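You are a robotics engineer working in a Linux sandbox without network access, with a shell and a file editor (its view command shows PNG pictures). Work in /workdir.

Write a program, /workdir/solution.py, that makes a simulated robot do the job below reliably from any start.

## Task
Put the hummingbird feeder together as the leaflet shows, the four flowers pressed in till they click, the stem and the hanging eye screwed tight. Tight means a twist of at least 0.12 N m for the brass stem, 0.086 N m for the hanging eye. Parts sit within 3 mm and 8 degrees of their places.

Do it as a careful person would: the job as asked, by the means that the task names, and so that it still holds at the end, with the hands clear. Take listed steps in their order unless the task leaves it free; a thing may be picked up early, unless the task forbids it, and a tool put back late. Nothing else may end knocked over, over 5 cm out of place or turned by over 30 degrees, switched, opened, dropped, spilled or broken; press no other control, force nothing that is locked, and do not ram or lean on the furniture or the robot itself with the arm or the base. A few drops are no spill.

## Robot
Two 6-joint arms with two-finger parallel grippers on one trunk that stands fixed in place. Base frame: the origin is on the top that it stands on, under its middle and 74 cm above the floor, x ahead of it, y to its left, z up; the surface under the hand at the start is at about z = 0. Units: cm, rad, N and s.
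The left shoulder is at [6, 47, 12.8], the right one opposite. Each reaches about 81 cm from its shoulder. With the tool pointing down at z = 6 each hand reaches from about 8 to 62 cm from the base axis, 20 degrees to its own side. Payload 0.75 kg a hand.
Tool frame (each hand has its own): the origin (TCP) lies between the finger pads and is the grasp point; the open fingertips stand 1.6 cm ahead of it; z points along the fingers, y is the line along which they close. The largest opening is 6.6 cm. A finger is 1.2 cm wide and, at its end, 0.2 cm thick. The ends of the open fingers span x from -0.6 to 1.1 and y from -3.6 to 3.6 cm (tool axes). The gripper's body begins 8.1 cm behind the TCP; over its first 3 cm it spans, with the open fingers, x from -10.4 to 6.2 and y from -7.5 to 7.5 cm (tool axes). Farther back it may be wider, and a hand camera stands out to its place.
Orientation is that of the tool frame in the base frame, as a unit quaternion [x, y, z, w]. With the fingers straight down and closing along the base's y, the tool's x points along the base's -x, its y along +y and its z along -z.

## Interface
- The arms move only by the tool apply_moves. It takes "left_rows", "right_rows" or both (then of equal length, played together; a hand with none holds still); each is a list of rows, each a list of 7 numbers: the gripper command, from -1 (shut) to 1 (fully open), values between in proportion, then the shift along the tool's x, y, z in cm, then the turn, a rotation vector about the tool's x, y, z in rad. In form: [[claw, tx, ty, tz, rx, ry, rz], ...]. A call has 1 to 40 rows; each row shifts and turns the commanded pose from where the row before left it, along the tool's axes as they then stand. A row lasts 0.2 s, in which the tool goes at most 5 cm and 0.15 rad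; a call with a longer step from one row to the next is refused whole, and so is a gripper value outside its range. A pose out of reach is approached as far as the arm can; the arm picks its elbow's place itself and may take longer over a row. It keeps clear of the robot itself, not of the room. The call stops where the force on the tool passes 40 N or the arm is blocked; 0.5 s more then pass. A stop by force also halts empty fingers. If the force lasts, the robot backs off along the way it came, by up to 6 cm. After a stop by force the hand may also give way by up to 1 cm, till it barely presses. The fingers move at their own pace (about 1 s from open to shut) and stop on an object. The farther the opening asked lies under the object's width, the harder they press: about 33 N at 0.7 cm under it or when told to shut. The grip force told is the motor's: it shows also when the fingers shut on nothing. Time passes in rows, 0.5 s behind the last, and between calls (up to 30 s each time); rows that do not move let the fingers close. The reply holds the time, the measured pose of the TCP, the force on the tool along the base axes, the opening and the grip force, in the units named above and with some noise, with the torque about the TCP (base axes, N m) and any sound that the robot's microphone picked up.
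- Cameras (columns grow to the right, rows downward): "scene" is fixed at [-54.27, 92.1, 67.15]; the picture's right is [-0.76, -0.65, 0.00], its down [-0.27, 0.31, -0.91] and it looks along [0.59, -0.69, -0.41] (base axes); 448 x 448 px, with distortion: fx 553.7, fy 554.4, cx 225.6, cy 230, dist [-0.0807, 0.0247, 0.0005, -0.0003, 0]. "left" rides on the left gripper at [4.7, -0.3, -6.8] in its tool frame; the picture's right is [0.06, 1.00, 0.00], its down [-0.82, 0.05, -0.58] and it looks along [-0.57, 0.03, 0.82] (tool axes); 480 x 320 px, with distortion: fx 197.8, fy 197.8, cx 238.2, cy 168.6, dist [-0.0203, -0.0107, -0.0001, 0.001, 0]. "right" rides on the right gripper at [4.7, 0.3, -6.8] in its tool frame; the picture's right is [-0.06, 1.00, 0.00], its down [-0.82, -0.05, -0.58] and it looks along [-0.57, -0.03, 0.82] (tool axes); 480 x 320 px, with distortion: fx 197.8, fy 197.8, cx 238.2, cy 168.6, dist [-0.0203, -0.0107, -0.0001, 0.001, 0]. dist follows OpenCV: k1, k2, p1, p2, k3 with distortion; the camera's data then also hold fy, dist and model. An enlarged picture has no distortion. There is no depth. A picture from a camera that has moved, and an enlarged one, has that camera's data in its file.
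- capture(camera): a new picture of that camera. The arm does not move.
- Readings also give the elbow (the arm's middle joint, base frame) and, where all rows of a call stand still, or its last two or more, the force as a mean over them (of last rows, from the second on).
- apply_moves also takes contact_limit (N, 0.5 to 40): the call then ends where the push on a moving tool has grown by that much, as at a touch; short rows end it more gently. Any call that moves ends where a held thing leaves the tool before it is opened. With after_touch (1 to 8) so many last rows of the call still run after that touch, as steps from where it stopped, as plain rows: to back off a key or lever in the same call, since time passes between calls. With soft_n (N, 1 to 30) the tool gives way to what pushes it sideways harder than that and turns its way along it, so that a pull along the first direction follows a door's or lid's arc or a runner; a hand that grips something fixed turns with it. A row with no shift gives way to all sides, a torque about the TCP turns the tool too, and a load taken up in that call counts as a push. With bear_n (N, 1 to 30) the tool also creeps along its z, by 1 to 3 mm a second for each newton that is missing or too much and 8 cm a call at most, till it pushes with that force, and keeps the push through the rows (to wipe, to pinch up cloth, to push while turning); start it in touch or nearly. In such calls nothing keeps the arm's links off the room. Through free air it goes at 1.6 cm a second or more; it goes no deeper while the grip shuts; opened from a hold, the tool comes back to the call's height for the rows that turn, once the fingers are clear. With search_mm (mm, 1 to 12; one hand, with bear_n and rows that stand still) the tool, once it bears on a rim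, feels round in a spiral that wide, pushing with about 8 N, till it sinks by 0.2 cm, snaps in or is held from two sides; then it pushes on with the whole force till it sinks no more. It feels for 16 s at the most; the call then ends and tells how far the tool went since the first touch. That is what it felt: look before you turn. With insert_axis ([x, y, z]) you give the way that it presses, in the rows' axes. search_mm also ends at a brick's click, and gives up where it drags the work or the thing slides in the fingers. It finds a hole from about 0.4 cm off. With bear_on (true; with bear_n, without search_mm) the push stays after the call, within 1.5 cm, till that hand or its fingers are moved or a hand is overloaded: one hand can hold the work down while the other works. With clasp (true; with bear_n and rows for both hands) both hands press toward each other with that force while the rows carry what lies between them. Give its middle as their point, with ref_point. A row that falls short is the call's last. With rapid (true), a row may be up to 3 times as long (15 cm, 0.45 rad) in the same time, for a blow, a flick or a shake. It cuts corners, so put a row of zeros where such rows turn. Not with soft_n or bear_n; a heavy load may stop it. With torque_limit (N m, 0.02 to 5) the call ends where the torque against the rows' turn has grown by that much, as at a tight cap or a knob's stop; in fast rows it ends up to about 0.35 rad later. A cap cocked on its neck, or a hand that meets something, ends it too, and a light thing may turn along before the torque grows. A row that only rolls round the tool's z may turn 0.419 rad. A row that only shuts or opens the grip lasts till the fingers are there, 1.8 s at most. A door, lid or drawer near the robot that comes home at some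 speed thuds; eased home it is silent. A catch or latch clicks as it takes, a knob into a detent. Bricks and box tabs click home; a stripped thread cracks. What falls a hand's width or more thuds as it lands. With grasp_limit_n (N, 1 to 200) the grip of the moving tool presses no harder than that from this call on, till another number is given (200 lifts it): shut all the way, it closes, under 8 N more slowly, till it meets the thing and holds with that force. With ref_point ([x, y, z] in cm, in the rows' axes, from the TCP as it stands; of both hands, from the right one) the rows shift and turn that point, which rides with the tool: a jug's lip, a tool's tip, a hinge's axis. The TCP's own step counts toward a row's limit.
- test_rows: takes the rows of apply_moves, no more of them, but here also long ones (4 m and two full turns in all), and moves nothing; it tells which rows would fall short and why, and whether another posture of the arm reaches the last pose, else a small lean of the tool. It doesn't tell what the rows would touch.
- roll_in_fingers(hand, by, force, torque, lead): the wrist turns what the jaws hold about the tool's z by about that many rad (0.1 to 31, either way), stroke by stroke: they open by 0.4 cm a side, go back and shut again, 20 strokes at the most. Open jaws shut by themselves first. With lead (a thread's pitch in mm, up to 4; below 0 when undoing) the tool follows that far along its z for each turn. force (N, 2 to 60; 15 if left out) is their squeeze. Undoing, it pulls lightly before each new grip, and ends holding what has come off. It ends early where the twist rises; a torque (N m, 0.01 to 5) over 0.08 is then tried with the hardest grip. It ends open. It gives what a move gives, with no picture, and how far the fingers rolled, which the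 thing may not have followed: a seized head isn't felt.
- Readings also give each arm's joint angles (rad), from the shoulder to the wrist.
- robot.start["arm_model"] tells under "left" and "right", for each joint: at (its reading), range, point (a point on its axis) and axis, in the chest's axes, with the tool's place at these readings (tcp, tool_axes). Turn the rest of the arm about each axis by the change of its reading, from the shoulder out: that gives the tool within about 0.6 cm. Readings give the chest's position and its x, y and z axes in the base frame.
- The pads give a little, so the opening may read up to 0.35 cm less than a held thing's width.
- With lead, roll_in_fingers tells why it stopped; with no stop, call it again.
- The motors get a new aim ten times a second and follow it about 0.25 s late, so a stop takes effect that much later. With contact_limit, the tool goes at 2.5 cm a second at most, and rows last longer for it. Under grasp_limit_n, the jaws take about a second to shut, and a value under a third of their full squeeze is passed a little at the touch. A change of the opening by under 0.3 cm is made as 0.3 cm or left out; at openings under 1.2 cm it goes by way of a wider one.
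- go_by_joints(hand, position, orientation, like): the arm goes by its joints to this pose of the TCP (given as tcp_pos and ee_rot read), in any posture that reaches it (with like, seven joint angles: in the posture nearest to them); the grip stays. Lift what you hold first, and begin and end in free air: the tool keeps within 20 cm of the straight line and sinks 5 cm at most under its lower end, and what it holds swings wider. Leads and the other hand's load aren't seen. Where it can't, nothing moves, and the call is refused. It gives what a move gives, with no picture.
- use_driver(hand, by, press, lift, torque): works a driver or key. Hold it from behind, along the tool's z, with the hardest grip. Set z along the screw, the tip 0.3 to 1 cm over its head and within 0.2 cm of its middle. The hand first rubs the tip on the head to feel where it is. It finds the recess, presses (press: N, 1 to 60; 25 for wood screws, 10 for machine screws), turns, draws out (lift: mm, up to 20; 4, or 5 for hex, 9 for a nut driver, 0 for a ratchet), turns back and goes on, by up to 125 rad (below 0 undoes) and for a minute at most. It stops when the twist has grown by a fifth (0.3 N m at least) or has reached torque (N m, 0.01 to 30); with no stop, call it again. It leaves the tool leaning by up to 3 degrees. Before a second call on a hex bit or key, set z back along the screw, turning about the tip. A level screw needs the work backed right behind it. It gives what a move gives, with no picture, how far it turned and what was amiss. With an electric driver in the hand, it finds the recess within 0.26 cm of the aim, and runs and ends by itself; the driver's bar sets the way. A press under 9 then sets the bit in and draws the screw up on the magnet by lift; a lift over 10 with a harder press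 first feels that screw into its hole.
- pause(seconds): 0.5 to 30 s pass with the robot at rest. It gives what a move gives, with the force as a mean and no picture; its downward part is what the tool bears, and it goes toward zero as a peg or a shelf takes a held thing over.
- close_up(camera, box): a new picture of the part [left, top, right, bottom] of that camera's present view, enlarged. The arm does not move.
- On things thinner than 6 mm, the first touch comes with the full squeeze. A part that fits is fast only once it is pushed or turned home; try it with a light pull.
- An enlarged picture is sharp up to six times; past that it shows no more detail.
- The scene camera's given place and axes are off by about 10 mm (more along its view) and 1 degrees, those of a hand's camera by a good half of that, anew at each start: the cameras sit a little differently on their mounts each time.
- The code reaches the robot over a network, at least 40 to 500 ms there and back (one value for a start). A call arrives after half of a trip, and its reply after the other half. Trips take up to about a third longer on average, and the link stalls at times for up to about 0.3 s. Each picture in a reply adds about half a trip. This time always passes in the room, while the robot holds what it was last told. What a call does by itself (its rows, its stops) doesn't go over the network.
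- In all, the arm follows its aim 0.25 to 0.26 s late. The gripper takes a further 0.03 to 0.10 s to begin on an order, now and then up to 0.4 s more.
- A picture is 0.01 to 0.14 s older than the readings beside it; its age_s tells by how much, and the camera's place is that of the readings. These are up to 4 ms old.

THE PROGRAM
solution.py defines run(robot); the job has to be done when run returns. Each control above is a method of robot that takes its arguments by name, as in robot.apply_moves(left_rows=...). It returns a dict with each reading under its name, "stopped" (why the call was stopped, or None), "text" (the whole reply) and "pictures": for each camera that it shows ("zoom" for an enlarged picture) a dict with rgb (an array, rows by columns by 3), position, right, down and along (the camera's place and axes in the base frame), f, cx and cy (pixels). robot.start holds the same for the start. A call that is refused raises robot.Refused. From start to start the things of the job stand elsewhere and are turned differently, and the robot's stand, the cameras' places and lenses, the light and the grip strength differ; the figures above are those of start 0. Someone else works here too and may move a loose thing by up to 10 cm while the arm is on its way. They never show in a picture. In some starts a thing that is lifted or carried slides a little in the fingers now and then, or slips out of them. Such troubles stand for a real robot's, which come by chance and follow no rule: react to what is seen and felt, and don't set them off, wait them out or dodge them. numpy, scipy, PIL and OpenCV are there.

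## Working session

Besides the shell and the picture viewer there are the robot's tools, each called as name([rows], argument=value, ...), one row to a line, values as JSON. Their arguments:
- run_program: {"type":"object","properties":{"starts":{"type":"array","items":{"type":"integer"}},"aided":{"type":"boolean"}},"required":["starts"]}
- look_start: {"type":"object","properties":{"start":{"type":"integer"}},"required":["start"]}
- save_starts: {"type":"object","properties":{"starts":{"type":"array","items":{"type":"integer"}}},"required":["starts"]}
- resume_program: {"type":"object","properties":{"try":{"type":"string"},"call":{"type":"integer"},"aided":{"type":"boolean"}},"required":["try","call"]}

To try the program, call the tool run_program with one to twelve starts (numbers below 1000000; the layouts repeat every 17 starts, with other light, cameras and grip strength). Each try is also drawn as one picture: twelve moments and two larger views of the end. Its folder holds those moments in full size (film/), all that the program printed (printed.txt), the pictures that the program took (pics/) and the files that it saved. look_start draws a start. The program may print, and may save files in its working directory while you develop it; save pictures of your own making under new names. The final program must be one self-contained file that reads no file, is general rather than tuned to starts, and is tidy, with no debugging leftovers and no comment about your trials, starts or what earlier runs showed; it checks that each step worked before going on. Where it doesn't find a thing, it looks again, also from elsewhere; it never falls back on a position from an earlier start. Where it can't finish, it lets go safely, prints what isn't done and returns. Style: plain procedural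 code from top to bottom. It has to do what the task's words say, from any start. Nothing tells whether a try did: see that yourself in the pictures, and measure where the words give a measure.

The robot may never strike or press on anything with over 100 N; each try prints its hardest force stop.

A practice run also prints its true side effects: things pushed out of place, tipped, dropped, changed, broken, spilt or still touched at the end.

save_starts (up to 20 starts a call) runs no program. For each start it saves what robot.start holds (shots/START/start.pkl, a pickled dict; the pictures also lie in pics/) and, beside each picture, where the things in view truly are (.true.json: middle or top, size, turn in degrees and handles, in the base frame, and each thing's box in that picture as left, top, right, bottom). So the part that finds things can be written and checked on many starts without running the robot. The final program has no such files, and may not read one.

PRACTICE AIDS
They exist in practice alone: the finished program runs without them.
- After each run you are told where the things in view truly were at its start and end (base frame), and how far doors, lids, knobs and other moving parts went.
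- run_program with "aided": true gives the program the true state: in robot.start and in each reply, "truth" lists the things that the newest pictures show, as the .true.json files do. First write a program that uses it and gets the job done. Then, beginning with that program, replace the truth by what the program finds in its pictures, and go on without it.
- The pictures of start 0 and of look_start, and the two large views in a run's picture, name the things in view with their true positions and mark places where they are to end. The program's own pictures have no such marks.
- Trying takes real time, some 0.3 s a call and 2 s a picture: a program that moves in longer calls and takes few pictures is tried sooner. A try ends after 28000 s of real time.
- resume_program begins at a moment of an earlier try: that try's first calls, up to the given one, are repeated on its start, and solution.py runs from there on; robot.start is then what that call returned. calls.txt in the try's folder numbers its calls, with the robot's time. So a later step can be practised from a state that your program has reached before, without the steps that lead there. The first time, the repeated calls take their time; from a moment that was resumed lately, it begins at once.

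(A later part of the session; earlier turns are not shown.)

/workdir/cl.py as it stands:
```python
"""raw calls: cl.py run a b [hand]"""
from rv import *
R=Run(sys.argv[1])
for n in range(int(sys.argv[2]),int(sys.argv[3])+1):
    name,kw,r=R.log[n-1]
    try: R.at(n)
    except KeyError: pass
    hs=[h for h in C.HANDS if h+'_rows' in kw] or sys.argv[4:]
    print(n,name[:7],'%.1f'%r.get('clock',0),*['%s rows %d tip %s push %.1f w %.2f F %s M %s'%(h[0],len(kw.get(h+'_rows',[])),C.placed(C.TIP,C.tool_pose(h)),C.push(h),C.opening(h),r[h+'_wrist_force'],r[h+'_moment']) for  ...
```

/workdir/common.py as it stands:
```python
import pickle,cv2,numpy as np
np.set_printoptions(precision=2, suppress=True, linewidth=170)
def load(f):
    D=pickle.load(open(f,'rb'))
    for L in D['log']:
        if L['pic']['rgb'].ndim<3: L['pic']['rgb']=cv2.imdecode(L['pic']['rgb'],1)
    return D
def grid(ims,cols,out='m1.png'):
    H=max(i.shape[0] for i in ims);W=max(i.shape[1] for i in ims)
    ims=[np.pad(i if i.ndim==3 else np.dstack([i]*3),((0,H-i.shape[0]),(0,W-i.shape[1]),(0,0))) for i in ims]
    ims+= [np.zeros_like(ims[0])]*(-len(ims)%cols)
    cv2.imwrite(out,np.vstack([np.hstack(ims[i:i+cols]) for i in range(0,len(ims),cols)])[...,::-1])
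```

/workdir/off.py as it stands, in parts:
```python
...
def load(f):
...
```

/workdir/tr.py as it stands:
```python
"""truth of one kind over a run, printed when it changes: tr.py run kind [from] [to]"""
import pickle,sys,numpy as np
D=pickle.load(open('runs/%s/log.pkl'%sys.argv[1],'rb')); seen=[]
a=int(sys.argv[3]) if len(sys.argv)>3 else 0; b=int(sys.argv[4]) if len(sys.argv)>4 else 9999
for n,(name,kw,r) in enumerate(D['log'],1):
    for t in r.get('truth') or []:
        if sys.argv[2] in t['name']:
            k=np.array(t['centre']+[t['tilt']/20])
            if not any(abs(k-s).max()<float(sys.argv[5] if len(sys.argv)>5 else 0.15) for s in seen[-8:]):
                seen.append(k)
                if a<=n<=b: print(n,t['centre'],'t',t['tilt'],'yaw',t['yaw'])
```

run_program(starts=[0,7,14,2,16,15], aided=true)

```text
start 0: the program ran to its end; ended at 3006 s after 1456 calls; force stops 0; side effects: none; picture: runs/034_start0/film.png
truly, at the start (base frame, cm): nectar dish middle [32.3, 7.9, 3.0], turned 132.0 degrees; feeder cover middle [31.5, 34.2, 1.4], turned -57.0 degrees; ant moat middle [14.0, 7.8, 1.0], turned -138.0 degrees; feeder flower middle [30.0, -29.6, 1.1], turned 136.0 degrees; feeder flower middle [13.5, -4.1, 1.1], turned -121.0 degrees; feeder flower middle [35.8, -8.6, 1.1], turned 147.0 degrees; feeder flower middle [38.1, -19.8, 1.1], turned -6.0 degrees; brass stem middle [29.3, -11.5, 7.3], turned 90.0 degrees; hanging eye middle [18.0, -27.6, 0.7], turned -154.0 degrees; small drying block middle [26.5, -15.5, 1.3], turned -90.0 degrees; feeder leaflet middle [62.8, 7.6, 13.3], turned -89.0 degrees
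truly, at the end (base frame, cm): nectar dish middle [17.0, 1.8, 3.0], turned 111.0 degrees; feeder cover middle [16.9, 1.7, 3.5], turned -75.0 degrees; ant moat middle [17.0, 1.8, 14.3], turned -139.0 degrees; feeder flower middle [15.7, 6.2, 3.4], turned 73.0 degrees; feeder flower middle [12.4, 0.5, 3.4], turned 156.0 degrees; feeder flower middle [21.5, 2.9, 3.4], turned -69.0 degrees; feeder flower middle [18.2, -2.8, 3.4], turned 93.0 degrees; brass stem middle [17.0, 1.8, 10.5], turned -124.0 degrees; hanging eye middle [18.0, -27.6, 0.7], turned -154.0 degrees; small drying block middle [26.4, -15.7, 1.3], turned -90.0 degrees
                                                        
                                                                               
                                                                               
                                                                               
                                                                               
                                                                               
                                                                               
                                                                               
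                                                                               
                                                                               
                                                                               
                                                                               
                                                                               
                                                                               
                                                                               
                                                                               
                                                                               
                                                                               
                                                                               
                                                                               
                                                                               
                                                                               
                                                                               
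                                                                               
                                                                               
                                                                               
                                                                               
                                                                               
                                                                               
                                                                               
                                                                               
 calls 1456 real 2979 cpu 159 clock 3005.7

start 7: the program ran to its end; ended at 3393 s after 2055 calls; force stops 0; side effects: none; picture: runs/034_start7/film.png
truly, at the start (base frame, cm): nectar dish middle [29.7, 6.0, 3.0], turned -85.0 degrees; feeder cover middle [22.1, 27.9, 1.4], turned 68.0 degrees; ant moat middle [16.9, 10.3, 1.0], turned 93.0 degrees; feeder flower middle [38.9, -20.2, 1.1], turned 134.0 degrees; feeder flower middle [20.9, -30.4, 0.9], turned 145.0 degrees; feeder flower middle [42.0, 15.7, 1.1], turned -138.0 degrees; feeder flower middle [37.9, -27.2, 1.1], turned 32.0 degrees; brass stem middle [22.9, -14.4, 7.3], turned 87.0 degrees; hanging eye middle [38.3, -16.3, 0.7], turned -1.0 degrees; feeder leaflet middle [62.3, 15.2, 13.3], turned -90.0 degrees; small drying block middle [19.9, -18.3, 1.3], turned -93.0 degrees
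truly, at the end (base frame, cm): feeder cover middle [17.6, -1.0, 3.4], turned 83.0 degrees; ant moat middle [17.6, -1.0, 14.3], turned -80.0 degrees; feeder flower middle [12.9, -0.4, 3.4], turned 72.0 degrees; feeder flower middle [18.1, 3.7, 3.4], turned 176.0 degrees; feeder flower middle [17.0, -5.7, 3.4], turned 46.0 degrees; brass stem middle [17.6, -1.0, 10.5], turned -168.0 degrees; hanging eye middle [17.6, -1.0, 17.5], turned -21.0 degrees; small drying block middle [19.8, -18.5, 1.3], turned -93.0 degrees; feeder leaflet middle [62.3, 15.2, 13.3], turned -90.0 degrees
                                                        
                                                                               
                                                                               
                                                                               
                                                                               
                                                                               
                                                                               
                                                                               
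                                                                               
                                                                               
                                                                               
                                                                               
                                                                               
                                                                               
                                                                               
                                                                               
                                                                               
                                                                               
                                                                               
                                                                               
                                                                               
                                                                               
                                                                               
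                                                                               
                                                                               
                                                                               
                                                                               
                                                                               
                                                                               
                                                                               
                                                                               
 calls 2055 real 4153 cpu 156 clock 3393.1

start 14: the program ran to its end; ended at 3780 s after 1932 calls; force stops 1, the hardest at 91 N; side effects: none; picture: runs/034_start14/film.png
truly, at the start (base frame, cm): nectar dish middle [27.0, 7.7, 3.0], turned -91.0 degrees; feeder cover middle [26.9, 34.7, 1.4], turned 40.0 degrees; ant moat middle [40.7, -12.8, 1.0], turned 109.0 degrees; feeder flower middle [5.5, -17.0, 1.1], turned -92.0 degrees; feeder flower middle [2.5, -23.5, 1.1], turned 142.0 degrees; feeder flower middle [22.0, -2.4, 1.3], turned -162.0 degrees; feeder flower middle [34.5, -23.5, 1.1], turned -4.0 degrees; brass stem middle [25.1, -11.3, 7.3], turned 88.0 degrees; hanging eye middle [27.3, -4.2, 1.1], turned 53.0 degrees; feeder leaflet middle [57.8, -2.7, 13.3], turned -88.0 degrees; small drying block middle [22.2, -15.2, 1.3], turned -92.0 degrees
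truly, at the end (base frame, cm): feeder cover middle [14.3, 3.0, 3.5], turned 3.0 degrees; ant moat middle [14.3, 3.0, 14.3], turned -146.0 degrees; feeder flower middle [9.6, 2.8, 3.4], turned -129.0 degrees; feeder flower middle [14.5, -1.7, 3.4], turned 151.0 degrees; feeder flower middle [14.1, 7.7, 3.4], turned -92.0 degrees; brass stem middle [14.3, 3.0, 10.5], turned -162.0 degrees; hanging eye middle [37.0, -31.9, 2.2], turned -36.0 degrees; small drying block middle [21.1, -13.8, 1.3], turned -85.0 degrees
                                                        
                                                                               
                                                                               
                                                                               
                                                                               
                                                                               
                                                                               
                                                                               
                                                                               
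                                                                               
                                                                               
                                                                               
                                                                               
                                                                               
                                                                               
                                                                               
                                                                               
                                                                               
                                                                               
                                                                               
                                                                               
                                                                               
                                                                               
                                                                               
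                                                                               
                                                                               
                                                                               
                                                                               
                                                                               
                                                                               
                                                                               
 calls 1932 real 3682 cpu 182 clock 3779.8

start 2: the program ran to its end; ended at 3266 s after 2569 calls; force stops 0; side effects: none; picture: runs/034_start2/film.png
truly, at the start (base frame, cm): nectar dish middle [27.5, 2.5, 3.0], turned -81.0 degrees; feeder cover middle [27.5, 26.9, 1.4], turned 140.0 degrees; ant moat middle [44.0, -4.3, 1.0], turned 80.0 degrees; feeder flower middle [11.8, -18.2, 1.1], turned 129.0 degrees; feeder flower middle [48.7, -17.4, 1.1], turned -152.0 degrees; feeder flower middle [25.2, -41.4, 1.1], turned 120.0 degrees; feeder flower middle [30.6, -10.1, 1.1], turned -125.0 degrees; brass stem middle [29.8, -21.4, 7.3], turned 93.0 degrees; hanging eye middle [34.4, -31.0, 0.7], turned -144.0 degrees; small drying block middle [27.2, -25.6, 1.3], turned -87.0 degrees; feeder leaflet middle [62.4, -5.8, 13.3], turned -90.0 degrees
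truly, at the end (base frame, cm): nectar dish middle [15.6, -2.3, 3.0], turned -58.0 degrees; feeder cover middle [15.6, -2.3, 3.4], turned 149.0 degrees; ant moat middle [15.6, -2.2, 14.3], turned 128.0 degrees; feeder flower middle [13.2, -6.3, 3.4], turned 120.0 degrees; feeder flower middle [19.6, -4.7, 3.4], turned -39.0 degrees; feeder flower middle [11.5, 0.1, 3.4], turned 36.0 degrees; feeder flower middle [18.0, 1.7, 3.4], turned 16.0 degrees; brass stem middle [15.6, -2.3, 10.5], turned 179.0 degrees; hanging eye middle [15.6, -2.3, 17.5], turned 65.0 degrees; small drying block middle [26.8, -25.7, 1.3], turned -88.0 degrees
                                                        
                                                                               
                                                                               
                                                                               
                                                                               
                                                                               
                                                                               
                                                                               
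                                                                               
                                                                               
                                                                               
                                                                               
                                                                               
                                                                               
                                                                               
                                                                               
                                                                               
                                                                               
                                                                               
                                                                               
                                                                               
                                                                               
                                                                               
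                                                                               
                                                                               
                                                                               
                                                                               
                                                                               
                                                                               
                                                                               
                                                                               
 calls 2569 real 5459 cpu 119 clock 3266.3

start 16: the program ran to its end; ended at 2527 s after 1480 calls; force stops 0; side effects: none; picture: runs/034_start16/film.png
truly, at the start (base frame, cm): nectar dish middle [15.6, -2.3, 3.0], turned -94.0 degrees; feeder cover middle [4.1, 24.2, 1.4], turned -131.0 degrees; ant moat middle [22.2, -17.4, 1.0], turned 43.0 degrees; feeder flower middle [26.9, 7.9, 1.1], turned 102.0 degrees; feeder flower middle [25.0, -33.5, 1.1], turned 69.0 degrees; feeder flower middle [-6.7, -25.4, 1.1], turned -41.0 degrees; feeder flower middle [25.6, -38.9, 1.1], turned -37.0 degrees; brass stem middle [13.8, -19.4, 7.3], turned 92.0 degrees; hanging eye middle [-0.7, -22.5, 0.7], turned -25.0 degrees; feeder leaflet middle [44.2, -13.3, 13.3], turned -85.0 degrees; small drying block middle [11.1, -23.5, 1.3], turned -88.0 degrees
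truly, at the end (base frame, cm): nectar dish middle [17.5, -1.3, 3.0], turned 134.0 degrees; feeder cover middle [17.5, -1.3, 3.4], turned -169.0 degrees; ant moat middle [17.6, -1.3, 14.3], turned 22.0 degrees; feeder flower middle [16.6, 3.3, 3.4], turned 151.0 degrees; feeder flower middle [22.1, -0.4, 3.4], turned -29.0 degrees; feeder flower middle [18.4, -5.9, 3.4], turned -7.0 degrees; feeder flower middle [12.9, -2.2, 3.4], turned 47.0 degrees; brass stem middle [17.5, -1.3, 10.5], turned 91.0 degrees; hanging eye middle [17.5, -1.3, 17.5], turned -82.0 degrees; feeder leaflet middle [44.2, -13.3, 13.3], turned -85.0 degrees; small drying block middle [11.0, -23.7, 1.3], turned -89.0 degrees
                                                        
                                                                               
                                                                               
                                                                               
                                                                               
                                                                               
                                                                               
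                                                                               
                                                                               
                                                                               
                                                                               
                                                                               
                                                                               
                                                                               
                                                                               
                                                                               
                                                                               
                                                                               
                                                                               
                                                                               
                                                                               
                                                                               
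                                                                               
                                                                               
                                                                               
                                                                               
                                                                               
                                                                               
                                                                               
                                                                               
                                                                               
 calls 1480 real 3560 cpu 143 clock 2526.9

start 15: the program ran to its end; ended at 3343 s after 1783 calls; force stops 0; side effects: none; picture: runs/034_start15/film.png
truly, at the start (base frame, cm): nectar dish middle [32.2, 6.5, 3.0], turned -84.0 degrees; feeder cover middle [24.5, 30.3, 1.4], turned 146.0 degrees; ant moat middle [45.0, -20.5, 1.0], turned 124.0 degrees; feeder flower middle [7.1, -18.1, 1.1], turned -81.0 degrees; feeder flower middle [33.0, -5.9, 1.1], turned 166.0 degrees; feeder flower middle [45.1, -1.4, 1.1], turned -83.0 degrees; feeder flower middle [10.5, -5.1, 1.1], turned -167.0 degrees; brass stem middle [29.3, -16.5, 7.3], turned 90.0 degrees; hanging eye middle [18.9, 6.6, 0.7], turned 105.0 degrees; small drying block middle [26.5, -20.5, 1.3], turned -90.0 degrees; feeder leaflet middle [61.2, -4.6, 13.3], turned -87.0 degrees
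truly, at the end (base frame, cm): nectar dish middle [21.5, 0.4, 3.0], turned -17.0 degrees; feeder cover middle [21.5, 0.3, 3.5], turned -177.0 degrees; ant moat middle [21.5, 0.4, 14.4], turned -121.0 degrees; feeder flower middle [21.7, -4.4, 3.4], turned -60.0 degrees; feeder flower middle [16.8, 0.1, 3.4], turned 35.0 degrees; feeder flower middle [21.2, 5.0, 3.4], turned -156.0 degrees; feeder flower middle [26.1, 0.6, 3.4], turned 18.0 degrees; brass stem middle [21.5, 0.4, 10.5], turned -164.0 degrees; hanging eye middle [20.6, -2.3, 15.9], turned -10.0 degrees; small drying block middle [26.2, -20.8, 1.3], turned -90.0 degrees
                                                        
                                                                               
                                                                               
                                                                               
                                                                               
                                                                               
                                                                               
                                                                               
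                                                                               
                                                                               
                                                                               
                                                                               
                                                                               
                                                                               
                                                                               
                                                                               
                                                                               
                                                                               
                                                                               
                                                                               
                                                                               
                                                                               
                                                                               
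                                                                               
                                                                               
                                                                               
                                                                               
                                                                               
                                                                               
                                                                               
                                                                               
 calls 1783 real 3711 cpu 241 clock 3342.8
```

```bash
cd /workdir && for s in 0 7 14 2 16 15; do echo "== $s"; grep -n -E "Setback|Not done|put together|not clear|Error|snap|=====" runs/034_start$s/printed.txt | grep -v -E "free_hands|look_around|hold_feeder|screw_down" | awk '{ if ($0 ~ /Setback|Not done|put together|not clear|Error/) {sub(/^[0-9]+:/,""); printf "\n   [%s]\n", $0} else printf "%s:%s ", $2, ($4=="heard:"?$5:$4) }'; echo; done
```

```text
== 0
52:set_dish 162:fit_cover 229:set_flower 277:press_flower 292:snap 295:set_flower 339:press_flower 360:snap 364:set_flower 409:press_flower 432:snap 437:set_flower 519:press_flower 541:snap 544:fit_screw 776:tighten_stem 806:fit_moat 
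   [Setback: the moat does not sit on the stem's shoulder]
914:fit_moat 
   [Setback: no moat is to be seen]
968:fit_moat 
   [Setback: no moat is to be seen]
1866:===== 
   [Setback: no moat is to be seen]
2007:===== 
   [Setback: no moat is to be seen]
2148:===== 
   [Setback: no moat is to be seen]
2289:===== 
   [Setback: no moat is to be seen]
2431:===== 
   [Setback: no moat is to be seen]
2572:===== 
   [Setback: no moat is to be seen]
2713:===== 
   [Setback: no moat is to be seen]
2855:===== 
   [Setback: no moat is to be seen]
2996:===== 
   [Setback: no moat is to be seen]

   [Not done: moat, eye]

== 7
52:set_dish 133:fit_cover 201:set_flower 250:press_flower 269:snap 274:set_flower 316:press_flower 338:snap 344:set_flower 387:press_flower 406:snap 411:set_flower 455:press_flower 474:snap 479:fit_screw 683:tighten_stem 721:fit_moat 781:fit_screw 
   [Setback: the right arm finds no way]
904:fit_screw 
   [Setback: the right arm finds no way]
991:fit_screw 
   [Setback: the right arm finds no way]
1767:===== 
   [Setback: the right arm finds no way]
1941:===== 
   [Setback: the right arm finds no way]
2112:===== 
   [Setback: the right arm finds no way]
2284:===== 
   [Setback: the right arm finds no way]
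2460:===== 
   [Setback: the right arm finds no way]
2630:===== 
   [Setback: the right arm finds no way]
2808:===== 3343:===== 
   [The feeder is put together.]

== 14
52:set_dish 192:fit_cover 260:set_flower 306:press_flower 324:snap 327:set_flower 367:press_flower 387:snap 393:set_flower 448:press_flower 463:snap 467:set_flower 509:press_flower 532:snap 534:fit_screw 
   [Setback: the stem does not sit in the fingers as it should]
646:fit_screw 
   [Setback: the right arm was stopped: stopped in row 4 (left hand): the force on the tool passed its limit at 91 N (the readings are from after the stop); the commanded pose is now the measured one]
918:fit_screw 986:tighten_stem 1856:===== 
   [Setback: the right arm finds no way]
2004:===== 2100:===== 
   [Setback: the right hand finds no room to fit the eye]
2304:===== 
   [Setback: the right arm finds no way]
2496:===== 
   [Setback: the right hand finds no room to fit the eye]
2708:===== 
   [Setback: the right hand finds no room to fit the eye]
2912:===== 
   [Setback: the right hand finds no room to fit the eye]
3118:===== 
   [Setback: the right hand finds no room to fit the eye]
3320:===== 
   [Setback: the right arm finds no way]
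3512:===== 
   [Setback: the right hand finds no room to fit the eye]
3709:===== 
   [Setback: the right hand finds no room to fit the eye]

   [Not done: eye]

== 2
52:set_dish 83:fit_cover 146:set_flower 208:press_flower 227:snap 232:set_flower 271:press_flower 292:snap 295:set_flower 341:press_flower 364:snap 368:set_flower 454:press_flower 471:snap 477:fit_screw 740:tighten_stem 775:fit_moat 831:fit_screw 
   [Setback: the right arm was stopped: stopped in row 1 (right hand): the held thing left the tool; the commanded pose is now the measured one]
911:fit_screw 
   [Setback: the eye does not come to its seat]
2538:===== 3193:===== 
   [The feeder is put together.]

== 16
52:set_dish 
   [Setback: the left arm was stopped: stopped in row 5 (left hand): the held thing left the tool; the commanded pose is now the measured one]
128:set_dish 165:fit_cover 231:set_flower 275:press_flower 291:snap 295:set_flower 
   [Setback: the flower is not where it was]
359:set_flower 405:press_flower 420:snap 424:set_flower 473:press_flower 487:snap 492:set_flower 584:press_flower 603:snap 605:fit_screw 
   [Setback: the stem does not sit in the fingers as it should]
691:fit_screw 894:tighten_stem 932:fit_moat 983:fit_screw 2464:===== 
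   [The feeder is put together.]

== 15
52:set_dish 124:fit_cover 188:set_flower 233:press_flower 251:snap 253:set_flower 288:press_flower 309:snap 315:set_flower 
   [Setback: the flower is not where it was]
380:set_flower 425:press_flower 443:snap 446:set_flower 493:press_flower 515:snap 519:fit_screw 767:tighten_stem 801:fit_moat 876:fit_screw 
   [Setback: the eye does not go into its seat]
1925:===== 
   [Setback: the fingers missed the eye]
2221:===== 
   [Setback: no eye is to be seen]
2358:===== 
   [Setback: no eye is to be seen]
2500:===== 
   [Setback: no eye is to be seen]
2637:===== 
   [Setback: no eye is to be seen]
2775:===== 
   [Setback: no eye is to be seen]
2916:===== 
   [Setback: no eye is to be seen]
3054:===== 
   [Setback: no eye is to be seen]
3189:===== 
   [Setback: no eye is to be seen]
3328:===== 
   [Setback: no eye is to be seen]

   [Not done: eye]
```

```bash
cd /workdir && cat > seg.sh <<'E'
#!/bin/bash
# seg.sh run from to : trace lines between call numbers
awk -v a=$2 -v b=$3 '{ if ($1 ~ /^[0-9]+$/) n=$1; if (n>=a && n<=b && NF) print }' runs/$1/printed.txt | sed -E 's/ +/ /g; s/ grip \{.*//; s/\[ /[/g; s/ \]/]/g' | cut -c1-${4:-150}
E
chmod +x seg.sh; ./seg.sh 034_start0 845 862; echo; ./seg.sh 034_start14 534 600;  echo; ./seg.sh 034_start14 820 868
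```

```text
 853 1433 sink: False gap 0.21 L tip [17.71 1.78 13.06] push 9.4 w 5.11
 858 1436 sight_standing: 0.46 moat [17.98 2.21 13.4] t2 | true t0 err [0.98 0.41 -0.9]
 858 1436 sight_feeder: 0.49 cover [17.68 1.89 3.5] t0 | true t0 err [0.78 0.19 0.] lean [0.01 0.]
Setback: the moat does not sit on the stem's shoulder
 858 1436 free_hands =====
 862 1450 look_around =====

 534 921 fit_screw =====
 534 921 take stem
 539 932 identify: right 1.73 stem [25.39 -11.38 7.19] t0 | true t0 err [0.29 -0.08 -0.11]
 542 934 sight_standing: 0.84 stem [25.38 -11.38 7.14] t1 | true t0 err [0.28 -0.08 -0.16]
 549 943 sink: True gap -0.03 R tip [25.36 -11.53 6.82] push -0.6 w 4.00
 553 946 sight_held: 0.43 stem [25.15 -11.9 9.78] t2 | true t1 err [0.05 -0.4 2.38] held [0.52 0.03 7.92] ax [-0.01 -0.]
 553 946 take: R tip [25.24 -11.77 10.45] push -8.4 w 1.40 True skew 0.01 foot [0.52 0.03 7.92]
 553 946 enter stem
 555 954 sight_feeder: 0.72 cover [17.22 3.64 3.42] t1 | true t0 err [0.12 -0.16 -0.08] lean [0.01 -0.02]
 555 954 hold_feeder =====
 571 982 sink: False gap 1.59 L tip [18.91 8.52 3.57] push 16.1 w 0.00
Setback: the stem does not sit in the fingers as it should
 574 984 free_hands =====
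 581 1001 put_down stem
 585 1016 sink: False gap 3.73 R tip [7.75 -16.31 8.91] push 13.6 w 0.50
 590 1021 put_down: stem [7.7 -16.4 5.7] t0 | true t0 err [0.1 -0.4 0.]
 594 1031 look_around =====

 820 1478 roll: q5 2.33 Mz 0.07 R tip [17.22 3.97 10.14] push 9.3 w 1.30 other 17
 826 1485 sight_standing: 0.78 stem [17.09 3.96 10.61] t0 | true t0 err [0.19 -0.14 0.01]
 830 1490 sink: True gap 0.05 R tip [17. 3.83 10.36] push 0.8 w 4.00
 834 1506 roll: q5 2.33 Mz 0.07 R tip [17.19 3.81 10.24] push 14.8 w 1.31 other 17
 842 1515 sight_standing: 0.80 stem [17.01 3.91 10.53] t1 | true t0 err [0.21 -0.19 0.03]
 847 1521 sink: True gap 0.04 R tip [17.04 3.8 10.28] push -1.0 w 4.01
 850 1523 stopped: stopped in row 9 (right hand): the torque grew by the amount asked; the commanded pose is 
 850 1527 roll: q5 -1.29 Mz -0.08 R tip [16.96 3.96 10.06] push 10.0 w 1.31 other 3
 856 1532 sight_standing: 0.81 stem [17.02 3.84 10.51] t0 | true t0 err [0.22 -0.16 0.01]
 857 1532 stopped: stopped in row 4 (left hand): the force on the tool passed its limit at 91 N (the readings
Setback: the right arm was stopped: stopped in row 4 (left hand): the force on the tool passed its limit at 91 N (the readings are from after the stop
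 857 1535 free_hands =====
 866 1565 look_around =====
```

```bash
cd /workdir && sed -i "s/for h in hs if h+'_moment' in r\]/for h in (C.HANDS if '-b' in sys.argv else hs) if h+'_moment' in r]/" cl.py && python3 cl.py 034_start14 849 859 -b | sed -E 's/ +/ /g' | cut -c1-260; python3 tr.py 034_start14 stem 535 600 | head; python3 tr.py 034_start14 block 1 700; python3 cl.py 034_start14 549 553| sed -E 's/ +/ /g'; python3 rv.py 034_start0 858 034_start14 553 555 574
```

```text
849 apply_m 1523.4 l rows 0 tip [18.48 8.91 3.58] push 15.0 w 0.00 F [0.0, -0.3, 15.3] M [-0.16, 0.22, 0.0] r rows 1 tip [16.88 3.82 10.08] push 5.7 w 1.30 F [-1.5, 0.3, 6.4] M [-0.39, -0.01, 0.03] 
850 apply_m 1527.4 l rows 0 tip [18.46 8.87 3.59] push 3.2 w 0.00 F [1.2, 0.4, 3.5] M [0.07, 0.06, -0.11] r rows 34 tip [16.96 3.96 10.06] push 10.0 w 1.31 F [3.0, 13.1, 9.4] M [0.19, -0.17, -0.08] stopped in row 9 (right hand): the torque grew by the amount
851 apply_m 1528.4 l rows 0 tip [18.47 8.86 3.61] push 2.0 w 0.00 F [2.0, 0.8, 2.3] M [0.08, 0.11, -0.12] r rows 1 tip [16.96 3.94 10.06] push 2.3 w 1.31 F [1.9, 9.3, 2.5] M [-0.2, -0.12, 0.02] 
852 apply_m 1529.7 l rows 0 tip [18.45 8.85 3.62] push 0.8 w 0.00 F [1.6, -0.7, 0.8] M [0.04, 0.13, -0.13] r rows 1 tip [16.93 3.95 10.05] push 1.0 w 4.01 F [2.4, 9.5, 1.4] M [-0.29, -0.04, 0.01] 
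853 apply_m 1531.2 l rows 0 tip [18.46 8.86 3.62] push 1.1 w 0.00 F [0.6, -1.2, 1.1] M [0.05, 0.15, -0.15] r rows 4 tip [16.89 4.06 9.74] push 3.1 w 4.01 F [5.8, 20.8, 3.3] M [-0.3, 0.15, 0.0] 
854 apply_m 1532.4 l rows 0 tip [18.46 8.86 3.62] push 0.9 w 0.00 F [1.2, -0.1, 1.1] M [0.05, 0.17, -0.14] r rows 2 tip [16.87 3.9 11.58] push 2.1 w 4.01 F [4.3, 22.2, 2.8] M [-0.18, 0.02, 0.04] 
855 capture 0.0 
856 close_u 0.0 
857 apply_m 1535.1 l rows 0 tip [18.81 8.64 4.18] push 4.1 w 0.00 F [1.0, 0.5, 4.2] M [0.05, -0.04, -0.07] r rows 4 tip [16.63 3.91 12.01] push 1.7 w 4.01 F [0.8, 4.0, 2.3] M [-0.29, -0.01, -0.05] stopped in row 4 (left hand): the force on the tool passed i
858 apply_m 1537.3 l rows 6 tip [18.72 10.62 9.75] push -8.5 w 0.00 F [-0.3, 0.2, -8.5] M [0.0, 0.15, -0.04] r rows 0 tip [16.64 3.91 12. ] push 1.8 w 4.01 F [0.5, 3.2, 2.4] M [-0.28, -0.01, -0.03] 
859 apply_m 1538.8 l rows 0 tip [18.77 10.6 9.8 ] push -6.5 w 0.00 F [1.7, -0.3, -6.3] M [0.05, 0.27, -0.14] r rows 4 tip [16.62 3.73 16.19] push -5.5 w 4.01 F [-4.6, -21.1, -8.3] M [0.28, -0.07, 0.01] 
551 [24.9, -11.7, 7.3] t 2 yaw 88.0
552 [25.1, -11.5, 7.3] t 1 yaw 88.0
554 [15.9, 1.9, 11.9] t 2 yaw -122.0
557 [15.8, 2.1, 12.0] t 2 yaw -122.0
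571 [15.8, 2.1, 11.8] t 2 yaw -122.0
572 [15.6, 2.2, 11.1] t 2 yaw -121.0
579 [15.5, 2.0, 15.2] t 2 yaw -121.0
582 [16.7, -16.2, 7.3] t 2 yaw 92.0
583 [7.8, -16.4, 7.2] t 1 yaw 104.0
584 [7.6, -16.0, 5.7] t 0 yaw 106.0
1 [22.2, -15.2, 1.3] t 0 yaw -92.0
551 [22.0, -15.4, 1.3] t 0 yaw -92.0
554 [21.6, -13.5, 1.3] t 0 yaw -87.0
582 [20.9, -12.8, 1.3] t 0 yaw -87.0
549 apply_m 943.1 r rows 2 tip [ 25.36 -11.53 6.82] push -0.6 w 4.00 F [-4.4, -8.0, -0.4] M [0.26, -0.17, 0.02] 
550 apply_m 944.5 r rows 1 tip [ 25.35 -11.53 6.8 ] push 4.2 w 1.31 F [-0.9, -2.2, 5.0] M [-0.2, 0.11, -0.02] 
551 apply_m 946.0 r rows 4 tip [ 25.24 -11.77 10.45] push -8.4 w 1.40 F [-0.3, -0.6, -9.3] M [0.33, -0.15, 0.02] 
552 capture 0.0 
553 close_u 0.0 
```

View /workdir/m1.png

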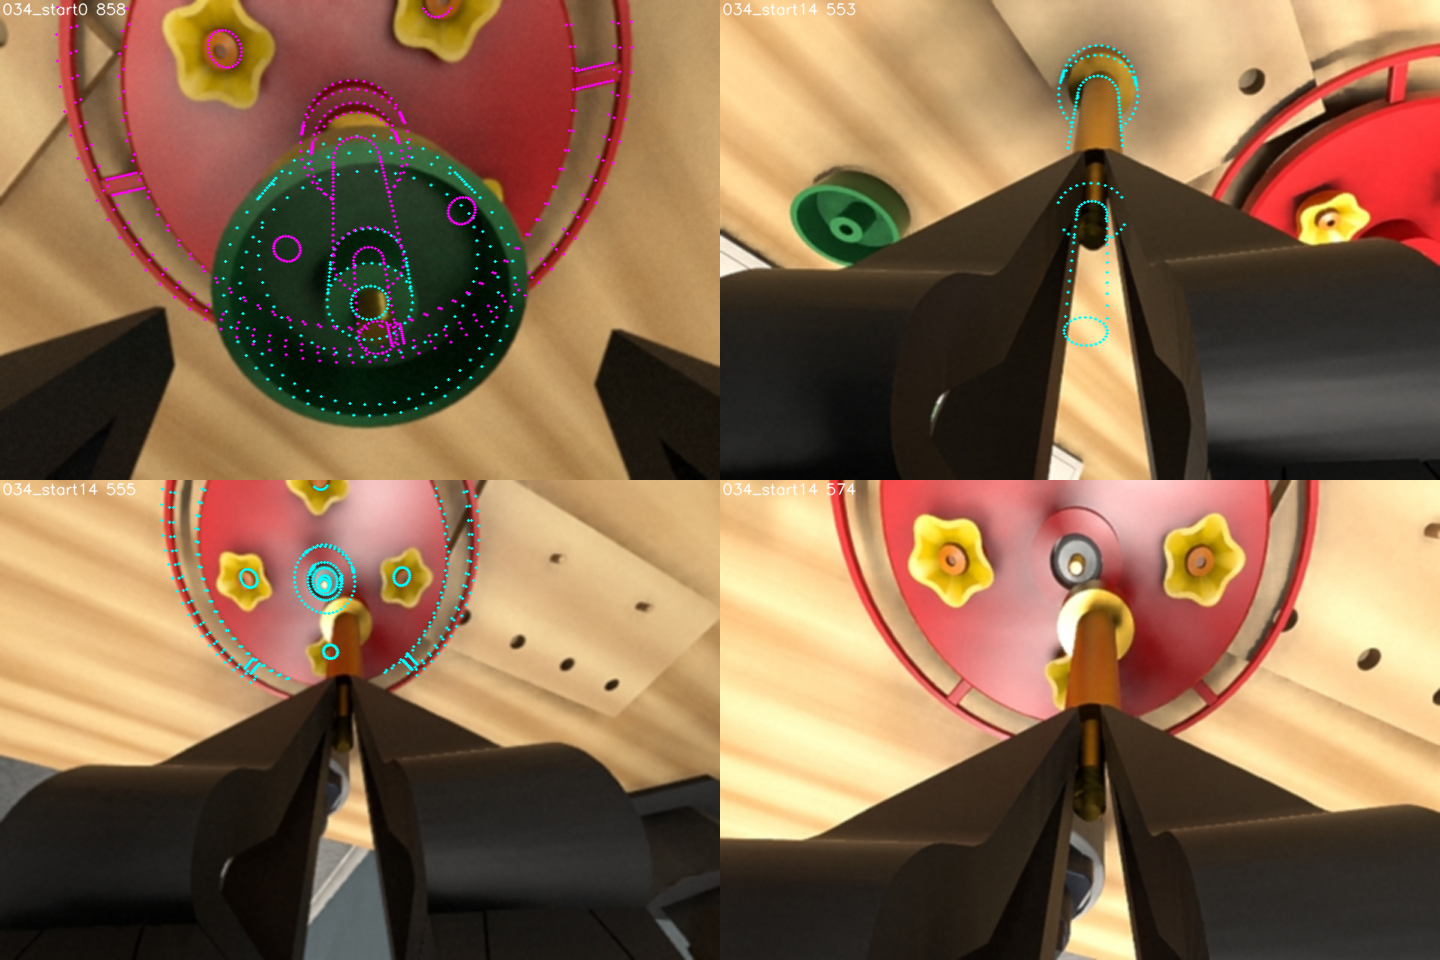

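```bash
cd /workdir && python3 - <<'E'
import pickle,numpy as np
np.set_printoptions(precision=3,suppress=True,linewidth=170)
D=pickle.load(open('runs/034_start14/log.pkl','rb'))
for n in (854,857,858):
    name,kw,r=D['log'][n-1]; print(n,r['stopped'],r['heard'],r['left_joint angles'],r['right_joint angles'],r['left_elbow'],r['right_elbow'])
print(np.array(D['log'][856][1]['right_rows']))
E
python3 tr.py 034_start14 cover 500 2000 0.25;  python3 tr.py 034_start14 eye 500 1100 0.25; python3 tr.py 034_start14 moat 500 1100 0.25; ./seg.sh 034_start14 918 1045 | grep -v sink; python3 rv.py 034_start14 855 841
```

```text
854 None [] [1.018, 0.106, 0.0, 2.276, 1.04, 0.546, 1.363] [1.351, 0.557, 0.0, 1.066, 0.04, 1.484, -2.26] [10.79, 39.21, 42.01] [10.59, -26.59, 35.1]
857 stopped in row 4 (left hand): the force on the tool passed its limit at 91 N (the readings are from after the stop); the commanded pose is now the measured one [] [1.014, 0.096, 0.0, 2.271, 1.042, 0.543, 1.365] [1.349, 0.553, 0.0, 1.058, 0.056, 1.496, -2.267] [10.62, 39.5, 42.12] [10.6, -26.71, 35.2]
858 None [] [0.976, -0.08, 0.0, 2.25, 0.805, 0.693, 1.618] [1.349, 0.553, 0.0, 1.058, 0.056, 1.496, -2.267] [7.99, 44.11, 43.19] [10.6, -26.71, 35.2]
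[[ 0.212 -0.219 -0.096 -0.797 -0.006 -0.002 -0.002]
 [ 0.212  0.     0.     0.     0.    -0.     0.   ]
 [ 0.212  0.112 -0.094  0.4    0.019 -0.01  -0.01 ]
 [ 0.212  0.     0.     0.     0.     0.     0.   ]]
554 [17.1, 3.8, 3.5] t 0 yaw 25.0
582 [16.9, 4.3, 3.5] t 0 yaw 29.0
838 [16.8, 4.0, 3.5] t 0 yaw 27.0
857 [15.4, 3.2, 4.3] t 8 yaw 20.0
956 [15.5, 2.8, 4.4] t 9 yaw 21.0
979 [15.3, 2.3, 4.3] t 7 yaw 18.0
992 [15.6, 2.2, 4.4] t 9 yaw 17.0
1002 [15.0, 2.4, 4.4] t 10 yaw 10.0
1010 [14.9, 2.7, 4.4] t 10 yaw 4.0
1013 [14.5, 2.9, 4.2] t 7 yaw 0.0
1018 [14.3, 3.0, 3.4] t 0 yaw 3.0
1096 [40.4, -13.1, 4.9] t 0 yaw 109.0
1099 [23.8, -2.9, 15.8] t 1 yaw -67.0
1100 [15.7, 0.1, 20.5] t 1 yaw -145.0
 918 1695 sight_feeder: 0.55 cover [15.55 2.73 4.25] t0 | true t7 err [0.25 -0.47 0.05] lean [0. 0.01]
 918 1695 look_around: cover0[16 3] dish0[16 3] flower0[17 -2] flower0[20 4] flower0[11 1] flower0[14 7] stem0[16 3] moat1[41 -13] eye1[40 -30]
 918 1695 fit_screw =====
 924 1718 sight_feeder: 0.52 cover [15.39 2.71 4.12] t1 | true t7 err [0.09 -0.49 -0.08] lean [-0.01 0.02]
 924 1718 hold_feeder =====
 944 1749 sight_standing: 0.45 stem [15.54 3.19 10.58] t1 | true t9 err [-0.26 -0.91 -0.72]
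 956 1765 screw_down =====
 960 1768 stopped: stopped in row 2 (right hand): the torque grew by the amount asked; the commanded pose is 
 960 1769 roll: q5 -2.21 Mz -0.08 R tip [15.5 3.3 10.12] push 4.2 w 1.35 other 2
 965 1772 sight_standing: 0.50 stem [15.49 3.01 10.5] t0 | true t8 err [-0.21 -0.79 -0.8]
 985 1795 stopped: stopped in row 3 (right hand): the torque grew by the amount asked; the commanded pose is 
 985 1797 roll: q5 -2.01 Mz -0.04 R tip [15.66 2.9 10.03] push 2.0 w 1.42 other 2
 986 1798 tighten_stem =====
 989 1801 sight_feeder: 0.47 cover [15.47 1.68 4.19] t0 | true t8 err [0.07 -0.52 -0.11] lean [-0. 0.01]
 996 1814 bear: 22 L tip [18.1 6.56 3.64] push 20.3 w 0.00
 997 1815 bear: 22 L tip [18.1 6.54 3.63] push 23.0 w 0.00
 999 1818 sight_feeder: 0.33 cover [15.92 1.37 3.67] t0 | true t10 err [0.32 -0.63 -0.73] lean [0. -0.]
1020 1856 fit_moat =====
1020 1856 take moat
Setback: the right arm finds no way
1021 1858 free_hands =====
1025 1872 look_around =====
```

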